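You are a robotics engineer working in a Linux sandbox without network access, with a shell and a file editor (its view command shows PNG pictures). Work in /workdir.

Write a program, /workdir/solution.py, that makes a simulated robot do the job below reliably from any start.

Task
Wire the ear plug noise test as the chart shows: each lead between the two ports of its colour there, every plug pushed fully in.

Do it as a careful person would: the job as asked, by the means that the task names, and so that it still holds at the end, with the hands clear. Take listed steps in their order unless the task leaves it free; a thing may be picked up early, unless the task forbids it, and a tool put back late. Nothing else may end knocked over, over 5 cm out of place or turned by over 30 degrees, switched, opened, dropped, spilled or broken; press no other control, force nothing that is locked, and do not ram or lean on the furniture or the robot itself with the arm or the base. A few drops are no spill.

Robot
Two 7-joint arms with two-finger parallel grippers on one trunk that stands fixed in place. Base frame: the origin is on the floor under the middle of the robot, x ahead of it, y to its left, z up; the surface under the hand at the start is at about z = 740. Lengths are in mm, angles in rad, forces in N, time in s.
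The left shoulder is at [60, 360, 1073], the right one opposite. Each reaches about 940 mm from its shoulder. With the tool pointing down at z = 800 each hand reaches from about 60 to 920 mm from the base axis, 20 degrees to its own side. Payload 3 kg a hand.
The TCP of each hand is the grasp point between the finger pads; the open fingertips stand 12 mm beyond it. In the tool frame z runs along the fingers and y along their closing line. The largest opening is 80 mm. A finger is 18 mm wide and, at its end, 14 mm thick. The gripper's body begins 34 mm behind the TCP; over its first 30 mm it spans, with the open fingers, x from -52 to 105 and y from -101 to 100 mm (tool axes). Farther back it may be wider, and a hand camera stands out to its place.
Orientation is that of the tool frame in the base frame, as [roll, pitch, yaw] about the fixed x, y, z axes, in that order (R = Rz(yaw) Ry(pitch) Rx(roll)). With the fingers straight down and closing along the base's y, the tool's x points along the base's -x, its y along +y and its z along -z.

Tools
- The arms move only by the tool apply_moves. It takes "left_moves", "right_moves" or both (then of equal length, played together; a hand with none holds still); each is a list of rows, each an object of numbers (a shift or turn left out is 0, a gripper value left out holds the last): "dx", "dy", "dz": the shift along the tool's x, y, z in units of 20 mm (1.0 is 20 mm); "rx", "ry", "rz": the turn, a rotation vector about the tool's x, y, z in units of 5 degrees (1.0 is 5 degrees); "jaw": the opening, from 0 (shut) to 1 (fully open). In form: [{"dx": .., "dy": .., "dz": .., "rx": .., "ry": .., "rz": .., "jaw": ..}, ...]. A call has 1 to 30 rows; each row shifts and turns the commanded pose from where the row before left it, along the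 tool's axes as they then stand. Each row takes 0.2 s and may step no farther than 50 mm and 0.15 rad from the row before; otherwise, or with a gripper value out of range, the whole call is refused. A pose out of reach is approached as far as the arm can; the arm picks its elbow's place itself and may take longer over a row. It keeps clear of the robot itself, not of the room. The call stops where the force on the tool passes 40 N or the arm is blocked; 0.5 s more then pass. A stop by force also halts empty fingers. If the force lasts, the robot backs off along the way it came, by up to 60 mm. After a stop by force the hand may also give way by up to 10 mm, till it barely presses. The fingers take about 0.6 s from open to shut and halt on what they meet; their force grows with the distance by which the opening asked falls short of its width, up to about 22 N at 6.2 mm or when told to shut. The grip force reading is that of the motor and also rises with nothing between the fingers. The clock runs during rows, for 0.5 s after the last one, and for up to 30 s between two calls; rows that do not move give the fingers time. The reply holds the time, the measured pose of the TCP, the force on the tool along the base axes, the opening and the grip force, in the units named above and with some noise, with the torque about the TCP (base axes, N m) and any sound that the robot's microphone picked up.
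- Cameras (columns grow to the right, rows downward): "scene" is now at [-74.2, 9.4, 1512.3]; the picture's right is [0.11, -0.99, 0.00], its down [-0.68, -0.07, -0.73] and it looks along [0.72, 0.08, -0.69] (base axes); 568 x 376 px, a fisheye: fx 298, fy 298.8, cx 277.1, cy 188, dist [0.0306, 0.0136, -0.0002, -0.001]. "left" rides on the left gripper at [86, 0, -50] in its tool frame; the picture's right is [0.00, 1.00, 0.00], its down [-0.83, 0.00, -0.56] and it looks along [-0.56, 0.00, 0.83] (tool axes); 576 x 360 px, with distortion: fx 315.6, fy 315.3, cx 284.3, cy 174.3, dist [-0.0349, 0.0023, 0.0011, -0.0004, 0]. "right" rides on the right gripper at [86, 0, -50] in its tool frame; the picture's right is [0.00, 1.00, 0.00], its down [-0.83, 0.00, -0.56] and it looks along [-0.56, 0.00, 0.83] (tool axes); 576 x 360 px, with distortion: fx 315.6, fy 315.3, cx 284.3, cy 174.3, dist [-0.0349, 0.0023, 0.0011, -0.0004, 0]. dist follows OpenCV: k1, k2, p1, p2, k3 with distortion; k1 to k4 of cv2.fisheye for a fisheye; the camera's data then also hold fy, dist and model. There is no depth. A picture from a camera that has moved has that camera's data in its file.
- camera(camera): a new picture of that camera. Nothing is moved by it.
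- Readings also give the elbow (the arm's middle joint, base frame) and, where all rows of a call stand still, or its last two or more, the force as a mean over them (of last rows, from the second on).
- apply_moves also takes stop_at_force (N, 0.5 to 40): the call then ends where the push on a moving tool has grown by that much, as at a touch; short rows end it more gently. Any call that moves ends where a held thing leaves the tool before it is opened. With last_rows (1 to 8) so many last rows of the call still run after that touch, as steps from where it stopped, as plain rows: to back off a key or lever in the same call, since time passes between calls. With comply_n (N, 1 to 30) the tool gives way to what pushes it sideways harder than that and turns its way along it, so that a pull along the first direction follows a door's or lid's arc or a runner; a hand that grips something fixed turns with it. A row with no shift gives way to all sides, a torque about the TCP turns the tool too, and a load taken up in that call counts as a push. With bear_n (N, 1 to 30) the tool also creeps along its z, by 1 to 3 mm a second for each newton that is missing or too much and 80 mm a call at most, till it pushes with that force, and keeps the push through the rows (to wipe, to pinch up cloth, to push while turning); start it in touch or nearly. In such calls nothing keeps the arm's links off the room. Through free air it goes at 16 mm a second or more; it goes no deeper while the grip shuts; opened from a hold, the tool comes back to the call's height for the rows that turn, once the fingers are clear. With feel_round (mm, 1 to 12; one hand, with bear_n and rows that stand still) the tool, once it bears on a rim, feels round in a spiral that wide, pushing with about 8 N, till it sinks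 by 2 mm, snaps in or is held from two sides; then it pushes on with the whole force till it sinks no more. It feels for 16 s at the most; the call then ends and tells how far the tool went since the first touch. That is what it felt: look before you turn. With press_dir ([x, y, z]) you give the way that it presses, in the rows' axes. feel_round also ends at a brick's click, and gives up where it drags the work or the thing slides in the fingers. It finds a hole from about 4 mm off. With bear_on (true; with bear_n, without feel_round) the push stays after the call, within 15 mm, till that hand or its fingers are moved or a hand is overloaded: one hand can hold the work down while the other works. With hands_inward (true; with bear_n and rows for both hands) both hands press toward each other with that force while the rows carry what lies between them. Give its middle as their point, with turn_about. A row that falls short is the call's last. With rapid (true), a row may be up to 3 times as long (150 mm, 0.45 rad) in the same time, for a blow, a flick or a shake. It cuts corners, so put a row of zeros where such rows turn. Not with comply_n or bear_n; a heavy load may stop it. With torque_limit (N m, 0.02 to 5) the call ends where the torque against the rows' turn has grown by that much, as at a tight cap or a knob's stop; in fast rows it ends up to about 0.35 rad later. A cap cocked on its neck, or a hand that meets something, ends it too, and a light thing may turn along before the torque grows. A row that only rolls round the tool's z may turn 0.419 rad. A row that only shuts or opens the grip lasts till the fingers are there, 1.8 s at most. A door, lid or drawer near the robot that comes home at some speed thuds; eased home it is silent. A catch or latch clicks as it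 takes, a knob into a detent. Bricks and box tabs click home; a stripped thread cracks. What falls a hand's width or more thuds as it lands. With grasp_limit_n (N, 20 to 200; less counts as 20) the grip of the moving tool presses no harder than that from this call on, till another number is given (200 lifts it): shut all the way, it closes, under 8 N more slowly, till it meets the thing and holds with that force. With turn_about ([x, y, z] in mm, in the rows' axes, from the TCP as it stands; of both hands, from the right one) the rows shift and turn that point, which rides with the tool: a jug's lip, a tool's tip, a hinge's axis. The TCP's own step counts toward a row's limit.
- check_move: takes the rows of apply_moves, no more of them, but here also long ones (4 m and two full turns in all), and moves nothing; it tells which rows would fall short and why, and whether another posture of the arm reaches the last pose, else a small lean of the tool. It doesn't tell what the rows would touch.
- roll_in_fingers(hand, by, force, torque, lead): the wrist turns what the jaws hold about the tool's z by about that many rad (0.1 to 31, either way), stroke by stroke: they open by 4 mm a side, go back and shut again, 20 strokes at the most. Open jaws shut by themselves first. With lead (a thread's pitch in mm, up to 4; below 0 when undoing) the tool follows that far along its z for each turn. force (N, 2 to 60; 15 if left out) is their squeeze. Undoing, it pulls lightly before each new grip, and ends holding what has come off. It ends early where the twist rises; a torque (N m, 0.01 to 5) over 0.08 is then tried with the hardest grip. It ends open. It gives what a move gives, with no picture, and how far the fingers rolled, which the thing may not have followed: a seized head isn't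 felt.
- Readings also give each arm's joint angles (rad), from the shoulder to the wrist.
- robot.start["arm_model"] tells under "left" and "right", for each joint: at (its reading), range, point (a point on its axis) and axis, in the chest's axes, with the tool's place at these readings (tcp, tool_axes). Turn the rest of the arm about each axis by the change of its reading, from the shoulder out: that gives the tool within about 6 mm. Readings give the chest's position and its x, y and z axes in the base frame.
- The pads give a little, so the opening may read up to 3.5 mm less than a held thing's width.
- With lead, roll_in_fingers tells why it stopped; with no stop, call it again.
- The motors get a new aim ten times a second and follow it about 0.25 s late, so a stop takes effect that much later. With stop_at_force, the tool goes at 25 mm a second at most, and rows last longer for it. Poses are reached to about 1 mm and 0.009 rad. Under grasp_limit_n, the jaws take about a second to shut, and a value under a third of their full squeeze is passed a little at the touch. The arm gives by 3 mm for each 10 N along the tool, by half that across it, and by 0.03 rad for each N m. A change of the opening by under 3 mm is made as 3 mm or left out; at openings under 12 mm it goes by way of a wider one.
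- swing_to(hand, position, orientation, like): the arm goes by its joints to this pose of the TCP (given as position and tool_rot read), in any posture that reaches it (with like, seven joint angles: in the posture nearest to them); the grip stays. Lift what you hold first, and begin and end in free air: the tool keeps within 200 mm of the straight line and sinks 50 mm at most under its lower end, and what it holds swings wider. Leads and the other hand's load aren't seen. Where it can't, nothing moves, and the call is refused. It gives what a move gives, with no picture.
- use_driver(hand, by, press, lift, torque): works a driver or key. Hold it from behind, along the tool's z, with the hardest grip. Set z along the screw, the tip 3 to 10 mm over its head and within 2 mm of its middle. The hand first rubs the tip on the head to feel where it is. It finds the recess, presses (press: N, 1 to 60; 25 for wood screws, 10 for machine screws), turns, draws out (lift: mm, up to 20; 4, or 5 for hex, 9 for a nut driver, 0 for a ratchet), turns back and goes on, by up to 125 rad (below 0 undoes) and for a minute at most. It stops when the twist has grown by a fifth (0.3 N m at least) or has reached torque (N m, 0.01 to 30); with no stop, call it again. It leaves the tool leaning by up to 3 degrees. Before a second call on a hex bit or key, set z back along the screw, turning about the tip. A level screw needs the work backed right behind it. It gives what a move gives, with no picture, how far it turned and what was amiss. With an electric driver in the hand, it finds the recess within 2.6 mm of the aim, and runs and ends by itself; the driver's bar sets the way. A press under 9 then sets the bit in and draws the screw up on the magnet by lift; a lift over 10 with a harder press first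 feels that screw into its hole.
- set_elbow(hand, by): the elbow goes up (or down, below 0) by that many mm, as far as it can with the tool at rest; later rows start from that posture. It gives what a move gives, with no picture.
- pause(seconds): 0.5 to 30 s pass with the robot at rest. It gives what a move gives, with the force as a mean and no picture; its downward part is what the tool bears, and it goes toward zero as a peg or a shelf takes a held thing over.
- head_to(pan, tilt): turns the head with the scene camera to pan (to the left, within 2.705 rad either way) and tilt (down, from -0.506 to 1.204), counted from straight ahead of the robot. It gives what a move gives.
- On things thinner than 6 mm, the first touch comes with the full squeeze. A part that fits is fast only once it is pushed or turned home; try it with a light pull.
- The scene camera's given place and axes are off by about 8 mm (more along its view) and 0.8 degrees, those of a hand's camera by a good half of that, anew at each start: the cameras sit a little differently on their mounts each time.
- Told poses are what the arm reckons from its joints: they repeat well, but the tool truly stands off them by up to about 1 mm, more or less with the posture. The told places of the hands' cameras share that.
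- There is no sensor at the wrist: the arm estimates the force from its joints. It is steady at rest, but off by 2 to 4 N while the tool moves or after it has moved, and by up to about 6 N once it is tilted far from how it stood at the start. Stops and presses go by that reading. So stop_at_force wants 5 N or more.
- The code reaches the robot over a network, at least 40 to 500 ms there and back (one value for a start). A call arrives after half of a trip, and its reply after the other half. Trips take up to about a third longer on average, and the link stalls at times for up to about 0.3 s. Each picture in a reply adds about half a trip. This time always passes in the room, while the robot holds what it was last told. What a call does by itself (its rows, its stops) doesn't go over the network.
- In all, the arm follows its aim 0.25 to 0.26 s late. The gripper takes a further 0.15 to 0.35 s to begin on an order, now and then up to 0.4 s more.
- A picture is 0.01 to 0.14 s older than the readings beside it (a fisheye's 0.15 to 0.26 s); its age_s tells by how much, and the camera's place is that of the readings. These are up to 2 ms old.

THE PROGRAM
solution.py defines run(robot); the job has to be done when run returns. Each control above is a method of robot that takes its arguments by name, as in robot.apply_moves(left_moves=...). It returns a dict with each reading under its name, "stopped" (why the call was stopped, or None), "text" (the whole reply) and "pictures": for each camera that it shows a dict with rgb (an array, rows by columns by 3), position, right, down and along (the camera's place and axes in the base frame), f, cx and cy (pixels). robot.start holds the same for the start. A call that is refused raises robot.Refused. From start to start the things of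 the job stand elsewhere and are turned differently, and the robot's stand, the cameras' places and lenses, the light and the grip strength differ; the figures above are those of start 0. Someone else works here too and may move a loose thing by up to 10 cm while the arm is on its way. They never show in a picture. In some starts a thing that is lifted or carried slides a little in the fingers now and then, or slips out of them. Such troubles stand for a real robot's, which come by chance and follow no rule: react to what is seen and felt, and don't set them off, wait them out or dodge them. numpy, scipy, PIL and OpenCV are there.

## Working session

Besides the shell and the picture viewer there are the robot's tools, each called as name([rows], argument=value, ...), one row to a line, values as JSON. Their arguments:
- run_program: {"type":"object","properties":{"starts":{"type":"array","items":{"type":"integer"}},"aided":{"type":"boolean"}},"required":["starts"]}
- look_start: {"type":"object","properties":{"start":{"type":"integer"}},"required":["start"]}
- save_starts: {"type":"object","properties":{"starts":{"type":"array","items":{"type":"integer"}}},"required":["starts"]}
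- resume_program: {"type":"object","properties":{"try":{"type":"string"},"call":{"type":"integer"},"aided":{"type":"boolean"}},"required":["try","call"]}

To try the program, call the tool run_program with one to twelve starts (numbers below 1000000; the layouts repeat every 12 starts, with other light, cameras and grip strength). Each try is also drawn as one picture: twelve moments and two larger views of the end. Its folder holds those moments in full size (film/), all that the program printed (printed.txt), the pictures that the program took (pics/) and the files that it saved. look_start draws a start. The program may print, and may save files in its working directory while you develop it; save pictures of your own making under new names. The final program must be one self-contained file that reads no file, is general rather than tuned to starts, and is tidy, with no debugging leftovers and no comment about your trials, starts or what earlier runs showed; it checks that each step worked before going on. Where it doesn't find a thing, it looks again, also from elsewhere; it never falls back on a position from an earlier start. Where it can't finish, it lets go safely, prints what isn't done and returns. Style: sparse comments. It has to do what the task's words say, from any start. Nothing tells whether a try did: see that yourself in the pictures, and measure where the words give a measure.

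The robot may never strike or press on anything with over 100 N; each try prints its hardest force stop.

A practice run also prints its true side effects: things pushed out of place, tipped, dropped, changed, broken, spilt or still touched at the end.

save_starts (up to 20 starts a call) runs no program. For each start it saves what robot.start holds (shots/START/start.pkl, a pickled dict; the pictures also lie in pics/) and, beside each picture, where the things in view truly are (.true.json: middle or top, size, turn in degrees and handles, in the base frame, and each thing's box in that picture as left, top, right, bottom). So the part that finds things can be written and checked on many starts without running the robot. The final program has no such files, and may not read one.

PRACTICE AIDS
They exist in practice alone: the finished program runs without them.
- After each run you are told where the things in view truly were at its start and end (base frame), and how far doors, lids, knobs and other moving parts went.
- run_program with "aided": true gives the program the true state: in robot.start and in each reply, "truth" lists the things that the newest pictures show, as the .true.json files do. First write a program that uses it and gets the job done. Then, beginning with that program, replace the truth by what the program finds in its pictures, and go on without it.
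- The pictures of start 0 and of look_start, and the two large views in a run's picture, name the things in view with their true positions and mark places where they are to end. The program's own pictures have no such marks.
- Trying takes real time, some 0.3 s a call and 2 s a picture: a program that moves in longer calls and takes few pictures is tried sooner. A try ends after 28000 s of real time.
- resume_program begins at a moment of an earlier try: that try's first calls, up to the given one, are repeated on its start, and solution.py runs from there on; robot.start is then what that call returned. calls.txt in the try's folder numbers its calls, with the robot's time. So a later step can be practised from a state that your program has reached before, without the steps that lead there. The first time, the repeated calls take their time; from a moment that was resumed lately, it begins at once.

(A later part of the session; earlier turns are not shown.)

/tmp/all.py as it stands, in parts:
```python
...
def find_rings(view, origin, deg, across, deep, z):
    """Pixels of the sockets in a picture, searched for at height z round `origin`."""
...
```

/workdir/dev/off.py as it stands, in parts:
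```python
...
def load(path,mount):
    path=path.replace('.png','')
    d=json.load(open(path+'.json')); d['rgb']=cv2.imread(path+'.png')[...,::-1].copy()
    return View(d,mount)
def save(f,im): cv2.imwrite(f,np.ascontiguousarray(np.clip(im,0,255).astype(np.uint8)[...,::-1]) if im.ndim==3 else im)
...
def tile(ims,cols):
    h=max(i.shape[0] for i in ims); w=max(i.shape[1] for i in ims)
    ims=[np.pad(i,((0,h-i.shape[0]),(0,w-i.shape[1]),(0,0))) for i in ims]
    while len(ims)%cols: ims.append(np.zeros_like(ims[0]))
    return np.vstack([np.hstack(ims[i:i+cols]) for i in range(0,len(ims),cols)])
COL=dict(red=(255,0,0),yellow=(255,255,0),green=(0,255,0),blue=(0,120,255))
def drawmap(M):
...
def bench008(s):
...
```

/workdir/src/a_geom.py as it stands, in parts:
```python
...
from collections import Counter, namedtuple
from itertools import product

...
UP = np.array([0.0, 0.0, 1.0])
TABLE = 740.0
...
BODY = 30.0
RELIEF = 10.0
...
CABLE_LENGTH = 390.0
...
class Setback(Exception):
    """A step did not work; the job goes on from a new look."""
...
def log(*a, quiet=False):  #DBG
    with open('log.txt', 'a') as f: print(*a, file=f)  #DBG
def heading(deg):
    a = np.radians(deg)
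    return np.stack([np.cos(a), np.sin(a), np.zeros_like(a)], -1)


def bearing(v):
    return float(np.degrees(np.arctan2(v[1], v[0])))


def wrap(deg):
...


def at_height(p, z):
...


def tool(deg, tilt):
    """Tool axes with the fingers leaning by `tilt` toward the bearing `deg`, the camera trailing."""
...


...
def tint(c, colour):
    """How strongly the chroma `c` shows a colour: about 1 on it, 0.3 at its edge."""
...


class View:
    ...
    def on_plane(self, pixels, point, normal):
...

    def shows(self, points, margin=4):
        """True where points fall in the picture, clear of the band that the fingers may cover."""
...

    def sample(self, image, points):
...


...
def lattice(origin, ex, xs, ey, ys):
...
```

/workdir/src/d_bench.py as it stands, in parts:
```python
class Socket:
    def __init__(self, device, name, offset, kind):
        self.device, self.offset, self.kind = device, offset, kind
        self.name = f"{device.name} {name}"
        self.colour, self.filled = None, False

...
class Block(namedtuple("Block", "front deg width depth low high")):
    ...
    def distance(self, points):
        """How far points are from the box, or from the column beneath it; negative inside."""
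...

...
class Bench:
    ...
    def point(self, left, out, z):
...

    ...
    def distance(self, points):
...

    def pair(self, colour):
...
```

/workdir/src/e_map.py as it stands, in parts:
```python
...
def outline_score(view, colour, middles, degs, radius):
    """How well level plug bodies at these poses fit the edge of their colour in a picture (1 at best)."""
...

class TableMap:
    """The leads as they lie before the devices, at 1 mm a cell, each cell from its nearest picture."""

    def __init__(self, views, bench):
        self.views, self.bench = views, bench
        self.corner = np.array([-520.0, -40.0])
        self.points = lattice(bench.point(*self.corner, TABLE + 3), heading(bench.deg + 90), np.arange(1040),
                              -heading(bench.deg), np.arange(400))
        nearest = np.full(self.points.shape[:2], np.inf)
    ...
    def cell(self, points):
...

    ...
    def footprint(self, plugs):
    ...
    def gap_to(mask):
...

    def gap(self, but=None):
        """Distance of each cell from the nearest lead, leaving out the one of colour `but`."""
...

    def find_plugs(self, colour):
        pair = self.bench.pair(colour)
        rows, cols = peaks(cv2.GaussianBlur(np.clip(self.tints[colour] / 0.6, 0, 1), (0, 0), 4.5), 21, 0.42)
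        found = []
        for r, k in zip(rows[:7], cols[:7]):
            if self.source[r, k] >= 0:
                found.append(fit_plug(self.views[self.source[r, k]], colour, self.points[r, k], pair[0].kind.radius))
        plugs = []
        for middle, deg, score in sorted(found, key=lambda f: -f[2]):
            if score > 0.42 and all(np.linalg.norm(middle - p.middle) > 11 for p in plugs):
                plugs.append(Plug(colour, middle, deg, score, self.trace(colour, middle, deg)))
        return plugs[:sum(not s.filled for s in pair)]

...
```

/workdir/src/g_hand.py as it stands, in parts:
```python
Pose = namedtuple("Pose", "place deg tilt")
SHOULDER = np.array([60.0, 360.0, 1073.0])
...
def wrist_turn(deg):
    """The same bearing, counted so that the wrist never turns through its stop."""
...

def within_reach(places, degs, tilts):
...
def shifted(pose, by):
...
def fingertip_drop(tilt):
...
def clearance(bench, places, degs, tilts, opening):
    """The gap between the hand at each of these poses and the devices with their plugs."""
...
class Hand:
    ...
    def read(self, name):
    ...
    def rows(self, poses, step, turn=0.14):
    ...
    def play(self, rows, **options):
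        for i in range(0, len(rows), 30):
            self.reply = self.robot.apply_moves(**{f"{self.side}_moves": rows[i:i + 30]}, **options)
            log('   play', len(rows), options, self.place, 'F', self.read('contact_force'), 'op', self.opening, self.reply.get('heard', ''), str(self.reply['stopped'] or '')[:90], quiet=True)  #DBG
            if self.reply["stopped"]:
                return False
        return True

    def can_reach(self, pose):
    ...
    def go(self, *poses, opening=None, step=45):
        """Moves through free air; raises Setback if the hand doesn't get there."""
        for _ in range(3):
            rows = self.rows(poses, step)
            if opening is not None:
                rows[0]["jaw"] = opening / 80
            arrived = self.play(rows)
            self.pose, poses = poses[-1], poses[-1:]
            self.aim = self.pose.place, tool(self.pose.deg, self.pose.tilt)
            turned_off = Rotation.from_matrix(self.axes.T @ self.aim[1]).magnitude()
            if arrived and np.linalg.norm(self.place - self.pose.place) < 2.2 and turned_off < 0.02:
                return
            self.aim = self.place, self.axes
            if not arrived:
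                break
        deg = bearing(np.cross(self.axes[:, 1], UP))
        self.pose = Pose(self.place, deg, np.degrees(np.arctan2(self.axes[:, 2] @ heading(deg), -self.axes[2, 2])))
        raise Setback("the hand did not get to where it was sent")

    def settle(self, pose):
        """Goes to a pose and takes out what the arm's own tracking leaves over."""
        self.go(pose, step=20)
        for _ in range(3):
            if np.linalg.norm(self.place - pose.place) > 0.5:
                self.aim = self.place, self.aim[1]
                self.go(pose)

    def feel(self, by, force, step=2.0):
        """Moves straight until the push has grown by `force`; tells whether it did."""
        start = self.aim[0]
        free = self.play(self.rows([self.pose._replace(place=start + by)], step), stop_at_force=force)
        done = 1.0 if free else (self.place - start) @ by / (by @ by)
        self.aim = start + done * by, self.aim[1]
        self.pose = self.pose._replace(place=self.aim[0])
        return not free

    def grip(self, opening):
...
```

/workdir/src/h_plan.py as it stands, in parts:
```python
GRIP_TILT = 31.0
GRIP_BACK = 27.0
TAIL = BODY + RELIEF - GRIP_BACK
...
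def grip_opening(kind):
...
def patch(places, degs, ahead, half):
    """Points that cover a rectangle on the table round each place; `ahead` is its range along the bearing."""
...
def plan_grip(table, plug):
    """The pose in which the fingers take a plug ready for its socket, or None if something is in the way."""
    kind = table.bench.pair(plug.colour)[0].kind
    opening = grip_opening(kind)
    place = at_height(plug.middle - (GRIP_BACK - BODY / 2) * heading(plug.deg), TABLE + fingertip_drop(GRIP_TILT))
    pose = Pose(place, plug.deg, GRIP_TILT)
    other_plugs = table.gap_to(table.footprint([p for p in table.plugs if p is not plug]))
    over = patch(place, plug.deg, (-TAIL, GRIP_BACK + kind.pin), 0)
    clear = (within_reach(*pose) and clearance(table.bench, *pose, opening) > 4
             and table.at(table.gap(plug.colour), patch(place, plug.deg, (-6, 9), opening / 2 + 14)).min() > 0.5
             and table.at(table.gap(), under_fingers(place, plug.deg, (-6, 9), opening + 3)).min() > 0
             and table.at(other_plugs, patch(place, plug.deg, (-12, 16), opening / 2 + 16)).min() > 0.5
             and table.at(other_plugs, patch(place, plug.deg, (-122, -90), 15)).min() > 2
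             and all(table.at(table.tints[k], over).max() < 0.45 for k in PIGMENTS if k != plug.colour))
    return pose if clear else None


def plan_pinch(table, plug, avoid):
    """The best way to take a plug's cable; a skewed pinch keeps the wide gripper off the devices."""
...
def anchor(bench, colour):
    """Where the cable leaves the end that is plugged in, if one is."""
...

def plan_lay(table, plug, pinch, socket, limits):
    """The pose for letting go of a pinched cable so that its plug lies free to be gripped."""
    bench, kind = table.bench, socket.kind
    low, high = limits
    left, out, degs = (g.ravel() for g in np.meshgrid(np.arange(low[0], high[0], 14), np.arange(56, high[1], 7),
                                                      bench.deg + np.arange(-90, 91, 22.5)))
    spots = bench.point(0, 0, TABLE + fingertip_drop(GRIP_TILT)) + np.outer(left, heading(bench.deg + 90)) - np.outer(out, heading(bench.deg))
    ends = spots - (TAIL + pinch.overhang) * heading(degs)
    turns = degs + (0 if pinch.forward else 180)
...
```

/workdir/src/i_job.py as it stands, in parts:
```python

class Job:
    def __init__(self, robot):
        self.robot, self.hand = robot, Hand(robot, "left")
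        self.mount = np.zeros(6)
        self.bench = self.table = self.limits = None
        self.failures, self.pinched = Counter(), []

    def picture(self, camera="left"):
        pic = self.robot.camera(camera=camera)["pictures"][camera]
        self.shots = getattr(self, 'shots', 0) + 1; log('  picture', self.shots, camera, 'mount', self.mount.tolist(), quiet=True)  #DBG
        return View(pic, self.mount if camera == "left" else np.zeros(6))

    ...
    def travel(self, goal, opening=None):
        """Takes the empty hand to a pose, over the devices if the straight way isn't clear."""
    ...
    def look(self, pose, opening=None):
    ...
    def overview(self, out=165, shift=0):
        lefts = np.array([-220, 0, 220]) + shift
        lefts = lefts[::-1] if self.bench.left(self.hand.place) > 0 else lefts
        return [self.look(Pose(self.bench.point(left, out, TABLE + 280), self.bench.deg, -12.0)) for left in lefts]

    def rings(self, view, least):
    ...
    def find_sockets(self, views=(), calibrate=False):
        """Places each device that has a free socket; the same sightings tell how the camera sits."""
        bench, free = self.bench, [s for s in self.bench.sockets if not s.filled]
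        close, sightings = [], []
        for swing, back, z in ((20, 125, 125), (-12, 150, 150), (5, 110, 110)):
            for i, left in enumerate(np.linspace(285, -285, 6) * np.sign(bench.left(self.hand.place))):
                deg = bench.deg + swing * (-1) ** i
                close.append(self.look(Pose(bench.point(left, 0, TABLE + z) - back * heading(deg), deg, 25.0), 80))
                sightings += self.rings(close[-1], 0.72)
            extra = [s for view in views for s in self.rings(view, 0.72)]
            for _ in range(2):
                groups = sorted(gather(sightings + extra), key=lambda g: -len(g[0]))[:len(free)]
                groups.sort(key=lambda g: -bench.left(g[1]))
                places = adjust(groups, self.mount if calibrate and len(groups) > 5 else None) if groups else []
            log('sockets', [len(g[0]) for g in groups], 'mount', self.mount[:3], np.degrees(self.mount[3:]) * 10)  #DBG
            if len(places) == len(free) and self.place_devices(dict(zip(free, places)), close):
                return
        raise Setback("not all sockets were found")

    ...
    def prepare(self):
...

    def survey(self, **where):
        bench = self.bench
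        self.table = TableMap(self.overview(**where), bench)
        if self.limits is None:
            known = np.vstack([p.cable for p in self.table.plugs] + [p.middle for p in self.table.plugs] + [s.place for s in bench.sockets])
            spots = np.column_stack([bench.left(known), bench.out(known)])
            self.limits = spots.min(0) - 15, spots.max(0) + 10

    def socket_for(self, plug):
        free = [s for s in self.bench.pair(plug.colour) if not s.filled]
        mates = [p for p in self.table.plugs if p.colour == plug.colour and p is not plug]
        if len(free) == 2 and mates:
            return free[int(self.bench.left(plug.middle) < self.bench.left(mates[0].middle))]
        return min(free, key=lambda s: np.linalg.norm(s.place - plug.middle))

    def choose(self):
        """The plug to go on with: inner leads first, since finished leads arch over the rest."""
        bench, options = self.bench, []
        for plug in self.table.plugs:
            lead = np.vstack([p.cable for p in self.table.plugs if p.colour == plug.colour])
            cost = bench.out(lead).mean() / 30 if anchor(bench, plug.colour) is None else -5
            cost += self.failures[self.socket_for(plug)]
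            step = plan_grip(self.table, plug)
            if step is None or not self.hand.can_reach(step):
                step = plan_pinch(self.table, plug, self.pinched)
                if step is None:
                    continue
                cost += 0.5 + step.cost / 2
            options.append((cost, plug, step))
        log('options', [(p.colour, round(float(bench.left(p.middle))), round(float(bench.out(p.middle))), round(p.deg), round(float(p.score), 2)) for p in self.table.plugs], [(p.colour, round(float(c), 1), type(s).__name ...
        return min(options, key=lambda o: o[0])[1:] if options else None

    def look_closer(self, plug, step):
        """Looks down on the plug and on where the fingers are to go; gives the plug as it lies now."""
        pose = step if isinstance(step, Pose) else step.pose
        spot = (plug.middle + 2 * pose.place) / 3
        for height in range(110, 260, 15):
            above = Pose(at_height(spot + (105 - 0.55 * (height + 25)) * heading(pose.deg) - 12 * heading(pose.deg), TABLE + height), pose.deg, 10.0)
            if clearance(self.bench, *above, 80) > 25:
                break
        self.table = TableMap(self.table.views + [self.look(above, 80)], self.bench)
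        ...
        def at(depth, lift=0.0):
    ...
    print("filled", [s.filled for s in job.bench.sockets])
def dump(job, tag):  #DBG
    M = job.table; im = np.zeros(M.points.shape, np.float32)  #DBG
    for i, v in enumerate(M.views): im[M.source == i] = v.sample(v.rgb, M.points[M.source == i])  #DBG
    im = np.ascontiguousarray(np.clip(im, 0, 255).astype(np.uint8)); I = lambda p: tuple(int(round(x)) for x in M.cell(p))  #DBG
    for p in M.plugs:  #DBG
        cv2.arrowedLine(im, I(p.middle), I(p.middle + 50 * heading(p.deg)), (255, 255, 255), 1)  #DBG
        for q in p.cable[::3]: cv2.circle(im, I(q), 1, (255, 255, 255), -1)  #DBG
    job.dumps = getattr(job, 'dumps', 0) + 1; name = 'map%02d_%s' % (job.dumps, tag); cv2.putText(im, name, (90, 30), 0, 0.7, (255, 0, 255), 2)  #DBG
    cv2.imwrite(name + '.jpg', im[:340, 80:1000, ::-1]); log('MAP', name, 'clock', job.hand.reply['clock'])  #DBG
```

View /tmp/m.png

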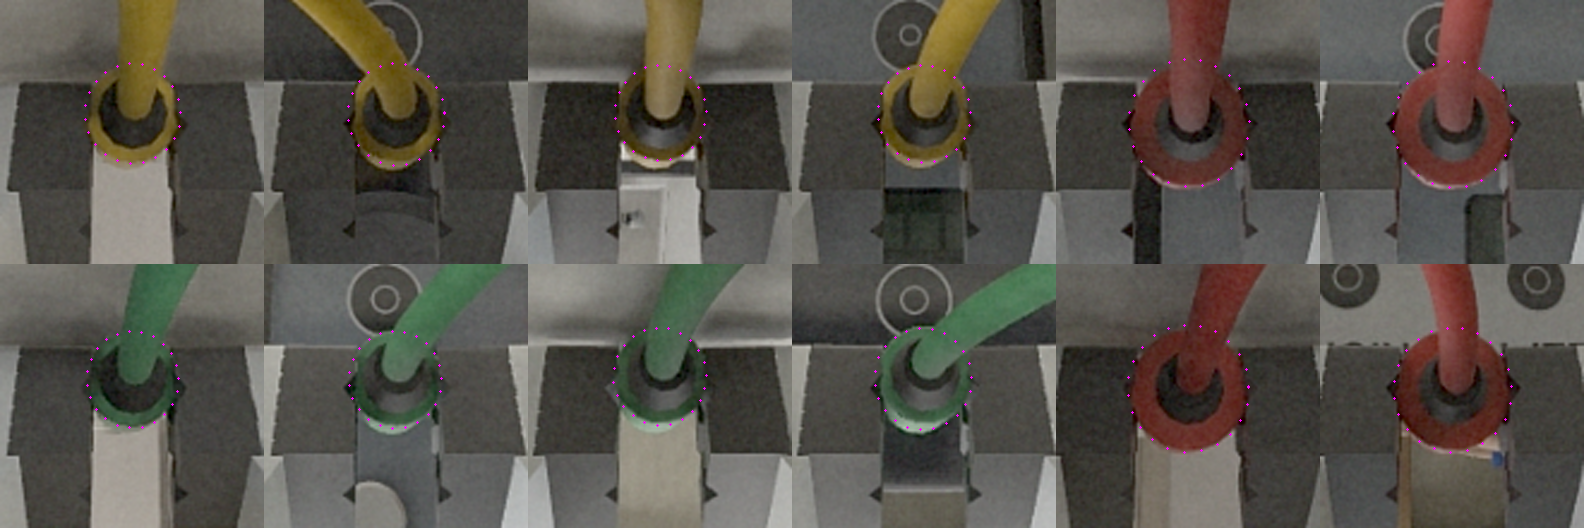

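```bash
cd /workdir && mkdir -p old && cp -r src old/src_013 && python3 - <<'EOF'
import re
def sub(f,a,b,n=1):
    s=open(f).read(); assert s.count(a)>=1,(f,a); open(f,'w').write(s.replace(a,b) if n==0 else s.replace(a,b,n))

sub('src/d_bench.py','self.colour, self.filled = None, False','self.colour, self.filled, self.home = None, False, False\n        self.proud = 0.0')

sub('src/e_map.py','''class TableMap:''','''def fit_seated(view, socket):
    """How far a plug stands out of a socket beyond its seat, and the score of that fit."""
    deg = socket.device.deg
    proud, side = (g.ravel() for g in np.meshgrid(np.arange(-14, socket.kind.pin, 0.5), np.arange(-5, 5.1, 0.5)))
    middles = socket.out(BODY / 2) - np.outer(proud, heading(deg)) + np.outer(side, heading(deg + 90))
    scores = outline_score(view, socket.colour, middles, np.full(len(middles), deg), socket.kind.radius)
    return proud[scores.argmax()], scores.max()


def fit_held(view, colour, centre, deg, radius):
    """Middle of the rear face of a plug that is seen from behind near `centre`, and the score of that fit."""
    arc, steps = np.radians(np.arange(-40, 221, 10)), np.array([0.25, 0.6, 1.1])
    spokes = np.outer(np.cos(arc), heading(deg + 90)) + np.outer(np.sin(arc), UP)
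    rim = spokes[:, None] * (radius + np.concatenate([-steps, steps]))[:, None]
    grid = np.array(list(product(range(-4, 5), repeat=3))) @ np.array([2 * heading(deg), 0.6 * heading(deg + 90), UP])
    for scale in (1.0, 0.3, 0.1):
        centres = centre + scale * grid
        cover = np.clip(tint(view.sample(view.chroma, centres[:, None, None] + rim), colour) / 0.6, 0, 1)
        scores = (cover[..., :3] - cover[..., 3:]).mean((1, 2))
        centre = centres[scores.argmax()]
    return centre, scores.max()


class TableMap:''')
sub('src/e_map.py','''    def find_plugs(self, colour):''','''    def lead(self, colour):
        """Points of a loose lead, 1 mm apart."""
        cables = [np.vstack([p.middle, p.cable]) for p in self.plugs if p.colour == colour]
        return np.vstack([c[:-1] + f * np.diff(c, axis=0) for c in cables for f in (0, 0.25, 0.5, 0.75)])

    def lies_on(self, top, colour):
        points = self.lead(colour)
        return (self.at(self.tints[top], points) > np.maximum(self.at(self.tints[colour], points), 0.25)).sum() >= 3

    def find_plugs(self, colour):''')

sub('src/g_hand.py','''    def settle(self, pose):''','''    def swing(self, pose):
        """Goes to a pose by the joints, so as to end with the elbow up; tells whether the arm could."""
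        azimuth, axes = bearing(pose.place - SHOULDER), tool(pose.deg, pose.tilt)
        like = [-np.radians(azimuth), 0.1, 0.0, 2.0, 0.0, 1.3, np.radians(wrist_turn(pose.deg) - azimuth)]
        try:
            self.reply = self.robot.swing_to(hand=self.side, position=pose.place.tolist(), like=like,
                                             orientation=Rotation.from_matrix(axes).as_euler("xyz").tolist())
        except self.robot.Refused as e:
            log('   swing refused', e)  #DBG
            return False
        log('   swing', self.place - pose.place, np.degrees(Rotation.from_matrix(self.axes.T @ axes).as_rotvec()), 'q', self.read('joint angles'), self.reply['stopped'] or '')  #DBG
        if self.reply["stopped"]:
            self.give_up()
        self.aim, self.pose = (pose.place, axes), pose
        return True

    def settle(self, pose):''')
sub('src/g_hand.py','''            if not arrived:
                break
        deg = bearing(np.cross(self.axes[:, 1], UP))
''','''            if not arrived:
                break
        self.give_up()

    def give_up(self):
        deg = bearing(np.cross(self.axes[:, 1], UP))
        self.aim = self.place, self.axes
''')
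sub('src/g_hand.py','''    def feel(self, by, force, step=2.0):
        """Moves straight until the push has grown by `force`; tells whether it did."""
        start = self.aim[0]
        free = self.play(self.rows([self.pose._replace(place=start + by)], step), stop_at_force=force)
''','''    def feel(self, by, force, step=2.0, ease=0.0):
        """Moves straight, creeping over the last `ease` mm, until the push has grown by `force`; tells whether it did."""
        start, shares = self.aim[0], 1 - np.linspace(ease, 0, int(ease / 0.7) + 1) / np.linalg.norm(by)
        free = self.play(self.rows([self.pose._replace(place=start + f * by) for f in shares], step), stop_at_force=force)
''')
sub('src/g_hand.py',"""'op', self.opening, self.reply.get('heard', ''), str(self.reply['stopped'] or '')[:90], quiet=True)""","""'op', self.opening, 'q', self.read('joint angles'), self.reply.get('heard', ''), str(self.reply['stopped'] or '').replace('the force on the tool changed by as much as was asked','TOUCH')[:260], quiet=True)""")

s=open('src/h_plan.py').read()
s=s[:s.index('def plan_lay(')]+'''def far_end(table, plug):
    """Where the other end of a plug's lead lies, and how much lead there is up to it."""
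    fixed = anchor(table.bench, plug.colour)
    mates = [p for p in table.plugs if p.colour == plug.colour and p is not plug]
    if fixed is not None:
        return fixed, CABLE_LENGTH + TAIL - 25
    if mates:
        return mates[0].middle, CABLE_LENGTH + TAIL + 25
    return plug.cable[-1], 4.0 * len(plug.cable) + TAIL


def plan_lay(table, plug, overhang, forward, limits):
    """The pose for letting go of a lead, held `overhang` behind its plug, so that the plug lies free to be gripped.

    A springy cable bows outward between its ends, so each spot has one bearing at which the plug stays."""
    bench, kind = table.bench, table.bench.pair(plug.colour)[0].kind
    (low, high), (root, length) = limits, far_end(table, plug)
    spots = lattice(bench.point(0, 0, TABLE + fingertip_drop(GRIP_TILT)), heading(bench.deg + 90), np.arange(low[0], high[0], 6),
                    -heading(bench.deg), np.arange(56, high[1], 4)).reshape(-1, 3)
    span = np.linalg.norm((spots - root)[:, :2], axis=1)
    along = np.degrees(np.arctan2(spots[:, 1] - root[1], spots[:, 0] - root[0]))
    side, bow = np.sign(wrap(bench.deg - along)), 2 * np.sqrt(np.clip(1 - span / length, 0, 1))
    degs = along + side * np.degrees(bow)
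    bulge = bench.out((spots + root) / 2 + (0.28 * length * bow)[:, None] * heading(along - 90 * side))
    ends, tips = spots - (TAIL + overhang) * heading(degs), spots + (GRIP_BACK + kind.pin) * heading(degs)
    turns = degs + (0 if forward else 180)
    margin = np.min([np.minimum(bench.left(p) - low[0], high[1] - bench.out(p)) for p in (ends, tips)], 0)
    keep = within_reach(spots, degs, GRIP_TILT) & within_reach(ends, turns, 0) & (bench.distance(tips) > 16)
    keep &= (margin > 0) & (span < length + (100 if anchor(bench, plug.colour) is None else -25))

    others = table.gap(plug.colour)
    plugs = table.gap_to(table.footprint([p for p in table.plugs if p is not plug]))

    def crowding(image, ahead, half, wanted):
        return np.clip(1 - table.at(image, patch(spots[keep], degs[keep], ahead, half)).min(1) / wanted, 0, 1)

    cost = (np.linalg.norm(spots - plug.middle, axis=1) / 200 + 1.5 * np.clip(1 - margin / 35, 0, 1)
            + np.clip(bulge - high[1] - 15, 0, None) / 40 + np.clip(span - length, 0, None) / 50)
    cost[~keep] = np.inf
    cost[keep] += (4 * crowding(others, (-6, 9), kind.radius + 18, 12) + 2 * crowding(others, (9, GRIP_BACK), 5, 8)
                   + 0.3 * crowding(others, (GRIP_BACK, GRIP_BACK + kind.pin), 0, 8)
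                   + 3 * crowding(plugs, (-TAIL - overhang - 50, GRIP_BACK + kind.pin), 0, 30)
                   + 2 * crowding(plugs, (-122, -90), 0, 35))
    best = np.argsort(cost)[:2000]
    room = np.minimum(*(clearance(bench, spots[best], degs[best] + off, GRIP_TILT, 22) for off in (-15, 15)))
    cost = cost[best] + 3 * np.clip(1 - room / 15, 0, 2)
    cost[clearance(bench, ends[best], turns[best], 8, 16) < 10] = np.inf
    i = best[cost.argmin()]
    log('  lay at left %.0f out %.0f deg %.0f cost %.1f room %.0f bow %.0f bulge %.0f' % (bench.left(spots[i]), bench.out(spots[i]), degs[i], cost.min(), room[cost.argmin()], np.degrees(bow[i]), bulge[i]))  #DBG
    return Pose(at_height(ends[i], TABLE + 19), turns[i], 8.0) if np.isfinite(cost.min()) else None
'''
s=s.replace('''    over = patch(place, plug.deg, (-TAIL, GRIP_BACK + kind.pin), 0)
''','''    over = patch(place, plug.deg, (-TAIL, GRIP_BACK + kind.pin), 0)
    flanks = [patch(place + s * (kind.radius + 3) * heading(plug.deg + 90), plug.deg, (0, GRIP_BACK - 3), 0) for s in (-1, 1)]
''').replace('''             and table.at(table.gap(), under''','''             and max(table.at(table.gap(plug.colour), flank).min() for flank in flanks) > 1.5
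             and table.at(table.gap(), under''')
open('src/h_plan.py','w').write(s)

s=open('src/i_job.py').read()
head=s[:s.index('    def survey(self')]
head=head.replace('''        self.failures, self.pinched = Counter(), []''','''        self.failures, self.pinched, self.begun = Counter(), [], None''')
head=head.replace("""log('  picture', self.shots, camera, 'mount', self.mount.tolist(), quiet=True)""","""log('  picture', self.shots, camera, quiet=True)""")
head=head.replace("""'mount', self.mount[:3], np.degrees(self.mount[3:]) * 10)""","""'mount', self.mount.round(5).tolist())""")
head=head.replace('''        lefts = lefts[::-1] if self.bench.left(self.hand.place) > 0 else lefts
        return [self.look(Pose(self.bench.point(left, out, TABLE + 280), self.bench.deg, -12.0)) for left in lefts]
''','''        views = []
        for left in lefts[::-1] if self.bench.left(self.hand.place) > 0 else lefts:
            pose = Pose(self.bench.point(left, out, TABLE + 280), self.bench.deg, -12.0)
            if not (self.hand.place[2] > TABLE + 250 and self.hand.swing(pose)):
                self.travel(pose)
            views.append(self.picture())
        return views
''')
body='''    def survey(self, **where):
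        bench, views = self.bench, self.overview(**where)
        self.inspect(views)
        self.table = TableMap(views, bench)
        if self.limits is None and self.table.plugs:
            known = np.vstack([self.table.lead(p.colour) for p in self.table.plugs] + [s.place for s in bench.sockets])
            spots = np.column_stack([bench.left(known), bench.out(known)])
            self.limits = spots.min(0) - 15, spots.max(0) + 10

    def inspect(self, views):
        """Checks that the plugs that were put in are still there, and how deep."""
        for socket in [s for s in self.bench.sockets if s.filled]:
            fits = [fit_seated(v, socket) for v in views if v.shows(socket.out(BODY), 15)]
            proud, score = max(fits, key=lambda f: f[1], default=(0, 0))
            log('  inspect', socket.name, proud, '%.2f' % score)  #DBG
            for side in (-40, 40):
                if score < 0.45 or proud > 0.5:
                    above = socket.out(70) + side * heading(socket.device.deg + 90) + 150 * UP
                    proud, score = fit_seated(self.look(Pose(above, socket.device.deg, 0.0)), socket)
                    log('  inspect closer', socket.name, proud, '%.2f' % score)  #DBG
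            socket.filled = score > 0.3
            socket.home = socket.home and socket.filled and proud < 1.5
            socket.proud = max(proud, 0.0)

    def socket_for(self, plug):
        free = [s for s in self.bench.pair(plug.colour) if not s.filled]
        mates = [p for p in self.table.plugs if p.colour == plug.colour and p is not plug]
        if len(free) == 2 and mates:
            return free[int(self.bench.left(plug.middle) < self.bench.left(mates[0].middle))]
        return min(free, key=lambda s: np.linalg.norm(s.place - plug.middle))

    def plan(self, plug):
        """A grip on the plug, failing that a pinch of its cable, or None."""
        pose = plan_grip(self.table, plug)
        if pose is not None and self.hand.can_reach(pose):
            return pose
        return plan_pinch(self.table, plug, self.pinched)

    def choose(self):
        """The plug to go on with: one lead at a time, the uppermost and innermost first."""
        table, options = self.table, []
        loose = {p.colour for p in table.plugs}
        for plug in table.plugs:
            step = self.plan(plug)
            if step is not None:
                cost = (self.bench.out(table.lead(plug.colour)).mean() / 20 - 12 * (plug.colour == self.begun)
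                        + 6 * sum(table.lies_on(top, plug.colour) for top in loose - {plug.colour})
                        + self.failures[self.socket_for(plug)] + (0.5 + step.cost / 2 if isinstance(step, Pinch) else 0))
                options.append((cost, plug, step))
        log('options', [(p.colour, round(float(self.bench.left(p.middle))), round(float(self.bench.out(p.middle))), round(p.deg)) + tuple((round(float(c), 1), type(s).__name__) for c, q, s in options if q is p) for p in table.plugs])  #DBG
        return min(options, key=lambda o: o[0])[1:] if options else None

    def look_closer(self, plug, step):
        """Looks down on the plug and on where the fingers are to go; gives the plug as it lies now."""
        pose = step.pose if isinstance(step, Pinch) else step
        spot = (plug.middle + 2 * pose.place) / 3
        for height in range(110, 260, 15):
            above = Pose(at_height(spot + (80 - 0.55 * height) * heading(pose.deg), TABLE + height), pose.deg, 10.0)
            if clearance(self.bench, *above, 80) > 25:
                break
        self.table = TableMap(self.table.views + [self.look(above, 80)], self.bench)
        near = [p for p in self.table.plugs if p.colour == plug.colour and np.linalg.norm(p.middle - plug.middle) < 12]
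        dump(self, 'close')  #DBG
        if not near:
            raise Setback(f"the {plug.colour} plug is not where it was")
        return near[0]

    def reach_down(self, pose, opening):
        """Sets the open fingertips on the table."""
        hand = self.hand
        height = next((h for h in range(45, 200, 15) if clearance(self.bench, pose.place + h * UP, *pose[1:], 80) > 25), 200)
        self.travel(shifted(pose, max(height, 90) * UP), opening)
        hand.go(shifted(pose, height * UP))
        if not hand.feel((22 - height) * UP, 9, step=10):
            hand.settle(shifted(pose, 20 * UP))
            hand.feel(-22.5 * UP, 6, step=3, ease=7)
        log('  down: off', hand.place - pose.place)  #DBG
        if hand.place[2] > pose.place[2] + 2.6:
            raise Setback("the fingers met something above the table")

    def carry(self, way, colour, slack=CABLE_LENGTH - 65):
        """Follows poses with a lead in hand, cutting corners that its plugged end would not allow."""
        fixed, last, poses = anchor(self.bench, colour), self.hand.pose, []
        for pose in way:
            parts = int(np.linalg.norm(pose.place - last.place) / 25) + 1
            for f in np.arange(1, parts + 1) / parts:
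                place = last.place + f * (pose.place - last.place)
                if fixed is not None:
                    tether = max(slack, np.linalg.norm(self.hand.place - fixed))
                    flat = at_height(place - fixed, 0)
                    allowed = np.sqrt(max(tether**2 - (place[2] - fixed[2]) ** 2, 1))
                    place = place - flat * max(0, 1 - allowed / (np.linalg.norm(flat) + 1e-6))
                poses.append(Pose(place, wrist_turn(last.deg) + f * (wrist_turn(pose.deg) - wrist_turn(last.deg)),
                                  last.tilt + f * (pose.tilt - last.tilt)))
            last = pose
        self.hand.go(*poses, way[-1], step=26)

    def lane(self, start, goal, colour):
        """Poses from `start` to `goal` that keep off the faces and go round the leads already in place."""
        bench = self.bench
        ends = bench.left(start.place), bench.left(goal.place)
        passing = any(s.filled and s.colour != colour and min(ends) < bench.left(s.place) < max(ends) for s in bench.sockets)
        least = (180 if passing else 125) + max(bench.out(d.face) for d in bench.devices)
        return [start] + [p._replace(place=bench.point(bench.left(p.place), max(least, bench.out(p.place)), p.place[2]))
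                          for p in (start, goal)] + [goal]

    def fetch(self, plug, pinch):
        """Lifts a plug by its cable and lays it where it can be gripped."""
        hand, bench = self.hand, self.bench
        self.pinched.append(pinch.pose.place)
        lay = plan_lay(self.table, plug, pinch.overhang, pinch.forward, self.limits)
        if lay is None:
            raise Setback(f"there is no room to lay the {plug.colour} plug")
        log('  pinch', bench.left(pinch.pose.place).round(), bench.out(pinch.pose.place).round(), 'deg %.0f tilt %d open %.0f over %d fwd %s cost %.1f' % (pinch.pose[1:] + pinch[1:]))  #DBG
        self.reach_down(pinch.pose, pinch.opening)
        if not 0.8 < hand.grip(0) < 5:
            raise Setback(f"the {plug.colour} cable was not caught")
        hanging = pinch.overhang + RELIEF + BODY + self.socket_for(plug).kind.pin
        height = 35 + hanging * min(0.45 + pinch.overhang / 250, 0.95)
        if anchor(bench, plug.colour) is not None:
            height = min(height, 0.6 * (CABLE_LENGTH - pinch.overhang - 65))
        ahead = heading(lay.deg + 180 * (not pinch.forward)) * (0.45 * pinch.overhang + 10)
        way = self.lane(shifted(hand.pose, height * UP), shifted(lay, ahead + height * UP), plug.colour)
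        self.carry(way, plug.colour, CABLE_LENGTH - pinch.overhang - 55)
        self.picture()  #DBG
        hand.go(shifted(lay, 0.25 * ahead + 22 * UP), step=12)
        hand.feel(lay.place - hand.pose.place, 8, step=5)
        hand.grip(16)

    def take(self, colour):
        kind = self.bench.pair(colour)[0].kind
        if not -3.6 < self.hand.grip(0) - 2 * kind.radius < 0.8:
            raise Setback(f"the {colour} plug is not in the fingers")

    def put_down(self, plug, pose):
        """Lays a held plug on the table, on a free spot if there is one."""
        lay = plan_lay(self.table, plug, -TAIL, True, self.limits)
        pose = Pose(at_height(lay.place, pose.place[2]), lay.deg, GRIP_TILT) if lay else pose
        back = shifted(self.hand.pose, -30 * heading(self.hand.pose.deg))
        self.carry([back] + self.lane(shifted(back, 30 * UP), shifted(pose, 70 * UP), plug.colour), plug.colour)
        self.hand.go(shifted(pose, 30 * UP))
        self.hand.feel(-25 * UP, 8, step=4)

    @staticmethod
    def holding_pose(socket, proud, shift=0.0):
        """The hand's pose with a plug in its usual grip that stands `proud` mm short of its seat."""
        drop = fingertip_drop(GRIP_TILT) - socket.kind.radius
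        return Pose(socket.out(GRIP_BACK + proud) + drop * UP + shift, socket.device.deg, GRIP_TILT)

    def aim_at(self, socket):
        """Looks at the socket past the held plug; gives the shift that makes up for how the plug sits in the fingers."""
        hand, deg, radius = self.hand, socket.device.deg, socket.kind.radius
        inward, left = heading(deg), heading(deg + 90)
        for side in (0, 16, -16):
            hand.go(self.holding_pose(socket, 80, 30 * UP + side * left))
            view = self.picture()
            usual = hand.place - (BODY - GRIP_BACK) * inward - (fingertip_drop(GRIP_TILT) - radius) * UP
            rear, score = fit_held(view, socket.colour, usual, deg, radius)
            slip = np.array([inward, left, UP]) @ (rear - usual)
            log('  held', slip, '%.2f' % score)  #DBG
            if score < 0.35 or abs(slip[0]) > 7 or abs(slip[2]) > 3.5:
                raise Setback(f"the {socket.colour} plug has slipped in the fingers")
            for pixel, likeness, score in find_rings(view, socket.place, deg, 14, 22, socket.place[2]):
                off = view.on_plane(pixel, socket.place, inward)[0] - socket.place
                log('  ring off left %.2f up %.2f like %.2f score %.2f' % (off @ left, off[2], likeness, score))  #DBG
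                if likeness > 0.75 and np.linalg.norm(off) < 4:
                    return off - slip[1] * left - (slip[2] - 0.4) * UP
        self.moved = True
        raise Setback(f"the {socket.name} socket is not where it was")

    def find_hole(self, socket, shift):
        """Feels for the hole with the pin, a little higher or lower each time, and ends in line with it."""
        hand, pin, inward = self.hand, socket.kind.pin, heading(socket.device.deg)
        hand.go(self.holding_pose(socket, pin + 14, shift), step=20)
        for lift in (0, 1.8, -1.8, 3.6, -3.6, 5.4):
            mouth = self.holding_pose(socket, pin, shift + lift * UP)
            hand.settle(shifted(mouth, -5 * inward))
            hand.feel(12 * inward, 6, step=1)
            depth = (hand.place - mouth.place) @ inward
            log('  poke', lift, 'depth %.1f side %.1f up %.1f' % (depth, (hand.place - mouth.place) @ heading(socket.device.deg + 90), (hand.place - mouth.place)[2]))  #DBG
            if depth > 3:
                if lift:
                    hand.feel(2 * inward - lift * UP, 12, step=1)
                return
            hand.go(shifted(mouth, -5 * inward))
        raise Setback(f"the {socket.colour} plug missed the {socket.name} socket")

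    def push_home(self, socket):
        """Pushes a plug that has entered its socket until it snaps in, then lets go of it."""
        hand, inward = self.hand, heading(socket.device.deg)
        seat = hand.place + ((self.holding_pose(socket, 0).place - hand.place) @ inward) * inward
        socket.filled = True
        for extra in (4, 6.5, 9, 11.5, 14):
            stray = hand.place - seat - ((hand.place - seat) @ inward) * inward
            blocked = hand.feel(((seat - hand.pose.place) @ inward + extra) * inward - stray, 26, step=2.5)
            log('  push', np.array([inward, heading(socket.device.deg + 90), UP]) @ (hand.place - seat), hand.reply.get('heard'), 'F', np.array([inward, heading(socket.device.deg + 90), UP]) @ hand.read('contact_force'))  #DBG
            socket.home = "snap" in str(hand.reply.get("heard"))
            if socket.home or blocked:
                break
        depth = (hand.place - seat) @ inward
        if socket.home:
            socket.device.face = socket.device.face + max(depth - 2, 0) * inward
        hand.aim = hand.place, hand.aim[1]
        hand.pose = hand.pose._replace(place=hand.place)
        hand.feel(-1.0 * inward, 26)
        hand.grip(grip_opening(socket.kind) + 4)
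        hand.go(shifted(hand.pose, 28 * UP - 18 * inward), shifted(hand.pose, 70 * UP - 45 * inward), step=15)
        self.picture()  #DBG
        if not socket.home:
            raise Setback(f"the {socket.colour} plug did not seat in the {socket.name} socket")

    def plug_in(self, plug, pose):
        hand, socket = self.hand, self.socket_for(plug)
        log('  grip', plug.colour, pose.place, '%.0f' % pose.deg, '->', socket.name)  #DBG
        self.reach_down(pose, grip_opening(socket.kind))
        self.take(plug.colour)
        self.picture()  #DBG
        try:
            lifted = shifted(hand.pose, 80 * UP - 10 * heading(plug.deg))
            self.carry(self.lane(lifted, self.holding_pose(socket, 80, 45 * UP), plug.colour), plug.colour)
            self.find_hole(socket, self.aim_at(socket))
        except Setback as e:
            log('  trouble with plug in hand:', e); self.picture()  #DBG
            if hand.opening > 1:
                self.put_down(plug, pose)
            raise
        self.push_home(socket)

    def press_in(self, socket):
        """Takes a fresh grip on a plug that is not fully in, and pushes it home."""
        pose, inward = self.holding_pose(socket, socket.proud + 1), heading(socket.device.deg)
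        self.travel(shifted(pose, 70 * UP - 45 * inward), grip_opening(socket.kind) + 4)
        self.hand.settle(shifted(pose, 28 * UP - 18 * inward))
        if self.hand.feel(18 * inward - 28 * UP, 8, step=3):
            raise Setback(f"the fingers met something at the {socket.name} socket")
        self.take(socket.colour)
        self.push_home(socket)

    def let_go(self):
        """Opens the fingers a little and lifts them off whatever they were at."""
        hand = self.hand
        if hand.opening < 15:
            hand.grip(hand.opening + 10)
        back = -heading(self.bench.deg) * np.clip(70 - self.bench.out(hand.place), 0, 6)
        hand.go(shifted(hand.pose, back + 25 * UP), step=15)

    def step(self):
        """Does the next thing that the pictures call for; tells whether there was any."""
        proud = [s for s in self.bench.sockets if s.filled and not s.home and self.failures[s] < 5]
        choice = None if proud else self.choose()
        if not proud and choice is None:
            return False
        socket = proud[0] if proud else self.socket_for(choice[0])
        try:
            if proud:
                self.press_in(socket)
                return True
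            plug = self.look_closer(*choice)
            step, self.begun = self.plan(plug), plug.colour
            if step is None:
                raise Setback(f"the fingers have no room at the {plug.colour} lead")
            (self.fetch if isinstance(step, Pinch) else self.plug_in)(plug, step)
        except Setback:
            self.failures[socket] += 1
            raise
        return True

    def work(self):
        self.prepare()
        elsewhere, idle = ({}, {"out": 215, "shift": 60}, {"out": 120, "shift": -60}), 0
        for _ in range(ROUNDS):
            try:
                if self.moved:
                    self.find_sockets()
                    self.moved = False
                self.survey(**elsewhere[idle])
                dump(self, 'survey')  #DBG
                if all(s.home for s in self.bench.sockets):
                    return
                idle = 0 if self.step() else idle + 1
                if idle == len(elsewhere):
                    return
            except Setback as trouble:
                print("Setback:", trouble)
                log('SETBACK', trouble); self.picture()  #DBG
                with suppress(Setback):
                    self.let_go()


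def run(robot):
    job = Job(robot)
    try:
        job.work()
    except Setback as trouble:
        print("Gave up:", trouble)
    missing = [s.name for s in job.bench.sockets if not s.home] if job.bench else ["any socket"]
    print("Not done: no plug is seated in " + ", ".join(missing) if missing else "All eight plugs are seated.")
'''
tail=s[s.index('def dump(job'):]
head=head.replace("self.failures, self.pinched, self.begun = Counter(), [], None","self.failures, self.pinched = Counter(), []\n        self.begun, self.moved = None, False")
head=head.replace("\n\nclass Job:","\n\nROUNDS = 40\n\n\nclass Job:",1)
open('src/i_job.py','w').write(head+body+tail)
sub('src/a_geom.py','from itertools import product','from contextlib import suppress\nfrom itertools import product')
EOF
python3 dev/build.py && cat > dev/t6.py <<'EOF'
exec(open('/workdir/dev/off.py').read())
import time
out=[]
for s in range(12):
    fs=sorted(glob.glob('runs/008_start%d/pics/*_left.png'%s))[1:]
    mount=np.load('dev/mount%d.npy'%s); b=bench008(s)
    M=TableMap([load(f,mount) for f in fs[:3]],b); im=drawmap(M)
    cells=np.argwhere(M.gap()==0)[:,::-1]+M.corner; lim=(cells.min(0),cells.max(0))
    I=lambda p: tuple(int(round(x)) for x in M.cell(p))
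    line=''; t=time.time()
    for p in M.plugs:
        g=plan_grip(M,p)
        if g is not None: line+=' %s:grip'%p.colour[0]; cv2.circle(im,I(g.place),8,(255,255,255),2); continue
        pi=plan_pinch(M,p,[])
        if pi is None: line+=' %s:NONE'%p.colour[0]; continue
        line+=' %s:(%.1f L%d o%d t%d %s'%(p.colour[0],pi.cost,pi.overhang,pi.opening,pi.pose.tilt,'F' if pi.forward else 'B')
        cv2.line(im,I(pi.pose.place+heading(pi.pose.deg+90)*(pi.opening/2+14)),I(pi.pose.place-heading(pi.pose.deg+90)*(pi.opening/2+14)),(255,0,255),2)
        msg=[]; log=lambda *a,**k: msg.append(a[0])
        l=plan_lay(M,p,pi.overhang,pi.forward,lim)
        if l is None: line+='nolay)'; continue
        line+=' c'+msg[0].split('cost ')[1].split()[0]+')'
        d=l.deg+(0 if pi.forward else 180)
        cv2.arrowedLine(im,I(l.place),I(l.place+heading(d)*(pi.overhang+40+b.pair(p.colour)[0].kind.pin)),COL[p.colour],2)
        cv2.circle(im,I(l.place+heading(d)*(pi.overhang+TAIL)),5,COL[p.colour],1)
    print(s,line,'%.1f'%(time.time()-t))
    out.append(cv2.resize(im[20:300,110:960],None,fx=.8,fy=.8,interpolation=cv2.INTER_AREA))
save('/tmp/m.png',tile(out,2))
EOF
python3 dev/t6.py
```

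```text
1261 lines
0  r:(2.7 L28 o57 t24 B c0.7) r:NONE y:grip y:grip g:(3.9 L136 o15 t8 F c0.2) g:grip b:(6.4 L204 o39 t8 F c3.1) b:(2.4 L32 o57 t24 B c0.7) 1.0
1  r:(2.0 L28 o39 t16 F c1.6) r:(2.2 L24 o39 t24 F c0.8) y:grip y:(2.7 L48 o57 t24 F c0.9) g:grip g:grip b:(0.9 L16 o24 t16 F c0.7) b:(4.2 L52 o80 t24 F c1.9) 1.2
2  r:(3.6 L116 o24 t16 F c1.7) r:(1.7 L28 o39 t24 F c1.5) y:(0.5 L16 o15 t8 F c1.0) y:(0.6 L16 o15 t8 F c0.2) g:grip g:(3.2 L64 o15 t8 F c1.1) b:(0.6 L16 o15 t16 B c0.3) b:(3.1 L28 o57 t24 F c1.8) 1.5
3  r:grip r:(0.9 L20 o24 t16 F c0.3) y:grip y:(2.0 L68 o15 t8 F c1.0) g:(2.0 L68 o15 t8 F c1.2) g:(0.5 L16 o15 t8 F c1.8) b:(3.5 L44 o80 t24 B c4.8) b:(2.9 L36 o57 t24 F c1.1) 1.3
4  r:(1.5 L24 o39 t16 F c0.5) r:(1.3 L16 o24 t24 B c0.5) y:grip y:grip g:grip g:grip b:NONE b:(4.6 L48 o80 t24 F c1.0) 0.9
5  r:(0.9 L16 o24 t24 B c0.2) r:(1.9 L40 o39 t8 F c0.7) y:grip y:grip g:grip g:grip b:(3.2 L48 o80 t24 F c1.4) b:(2.9 L48 o57 t24 F c1.3) 1.0
6  r:(1.4 L20 o24 t24 F c0.2) r:(1.2 L16 o24 t24 B c4.3) y:grip y:(4.7 L160 o24 t8 F c4.5) g:(2.8 L92 o24 t8 F c3.3) g:(0.5 L16 o15 t8 F c3.0) b:(4.3 L72 o80 t24 F c4.2) b:(3.0 L36 o57 t24 F c3.1) 1.5
7  r:(3.9 L120 o24 t16 F c3.5) r:(4.0 L44 o80 t8 B c3.4) y:grip y:grip g:grip g:grip b:(4.9 L128 o57 t16 B c5.4) b:(2.6 L20 o39 t24 F c2.0) 0.9
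8  r:(2.1 L28 o39 t24 F c2.2) r:(3.6 L48 o80 t24 F c1.1) y:grip y:grip g:grip g:grip b:(5.2 L92 o80 t8 B c1.1) b:(1.6 L20 o24 t8 F c1.3) 0.8
9  r:(2.2 L36 o39 t24 B c0.4) r:(1.3 L20 o24 t24 F c0.7) y:grip y:grip g:grip g:(1.7 L56 o15 t8 F c0.2) b:(4.2 L68 o80 t24 F c2.0) b:(2.8 L36 o57 t8 F c2.0) 1.2
10  r:(2.5 L40 o57 t16 B c0.7) r:(1.7 L24 o39 t24 B c0.9) y:(5.9 L208 o15 t8 F c0.6) y:(1.4 L24 o39 t8 B c0.4) g:(0.5 L16 o15 t8 F c0.5) g:grip b:(3.6 L44 o80 t24 B c1.8) b:NONE 1.4
11  r:(3.3 L56 o80 t16 F c2.5) r:(2.4 L36 o57 t24 F c2.7) y:grip y:(1.5 L52 o15 t8 F c4.3) g:(1.8 L60 o15 t8 F c1.9) g:grip b:(6.4 L196 o39 t24 F c6.6) b:(2.2 L32 o57 t16 F c3.2) 1.4
```

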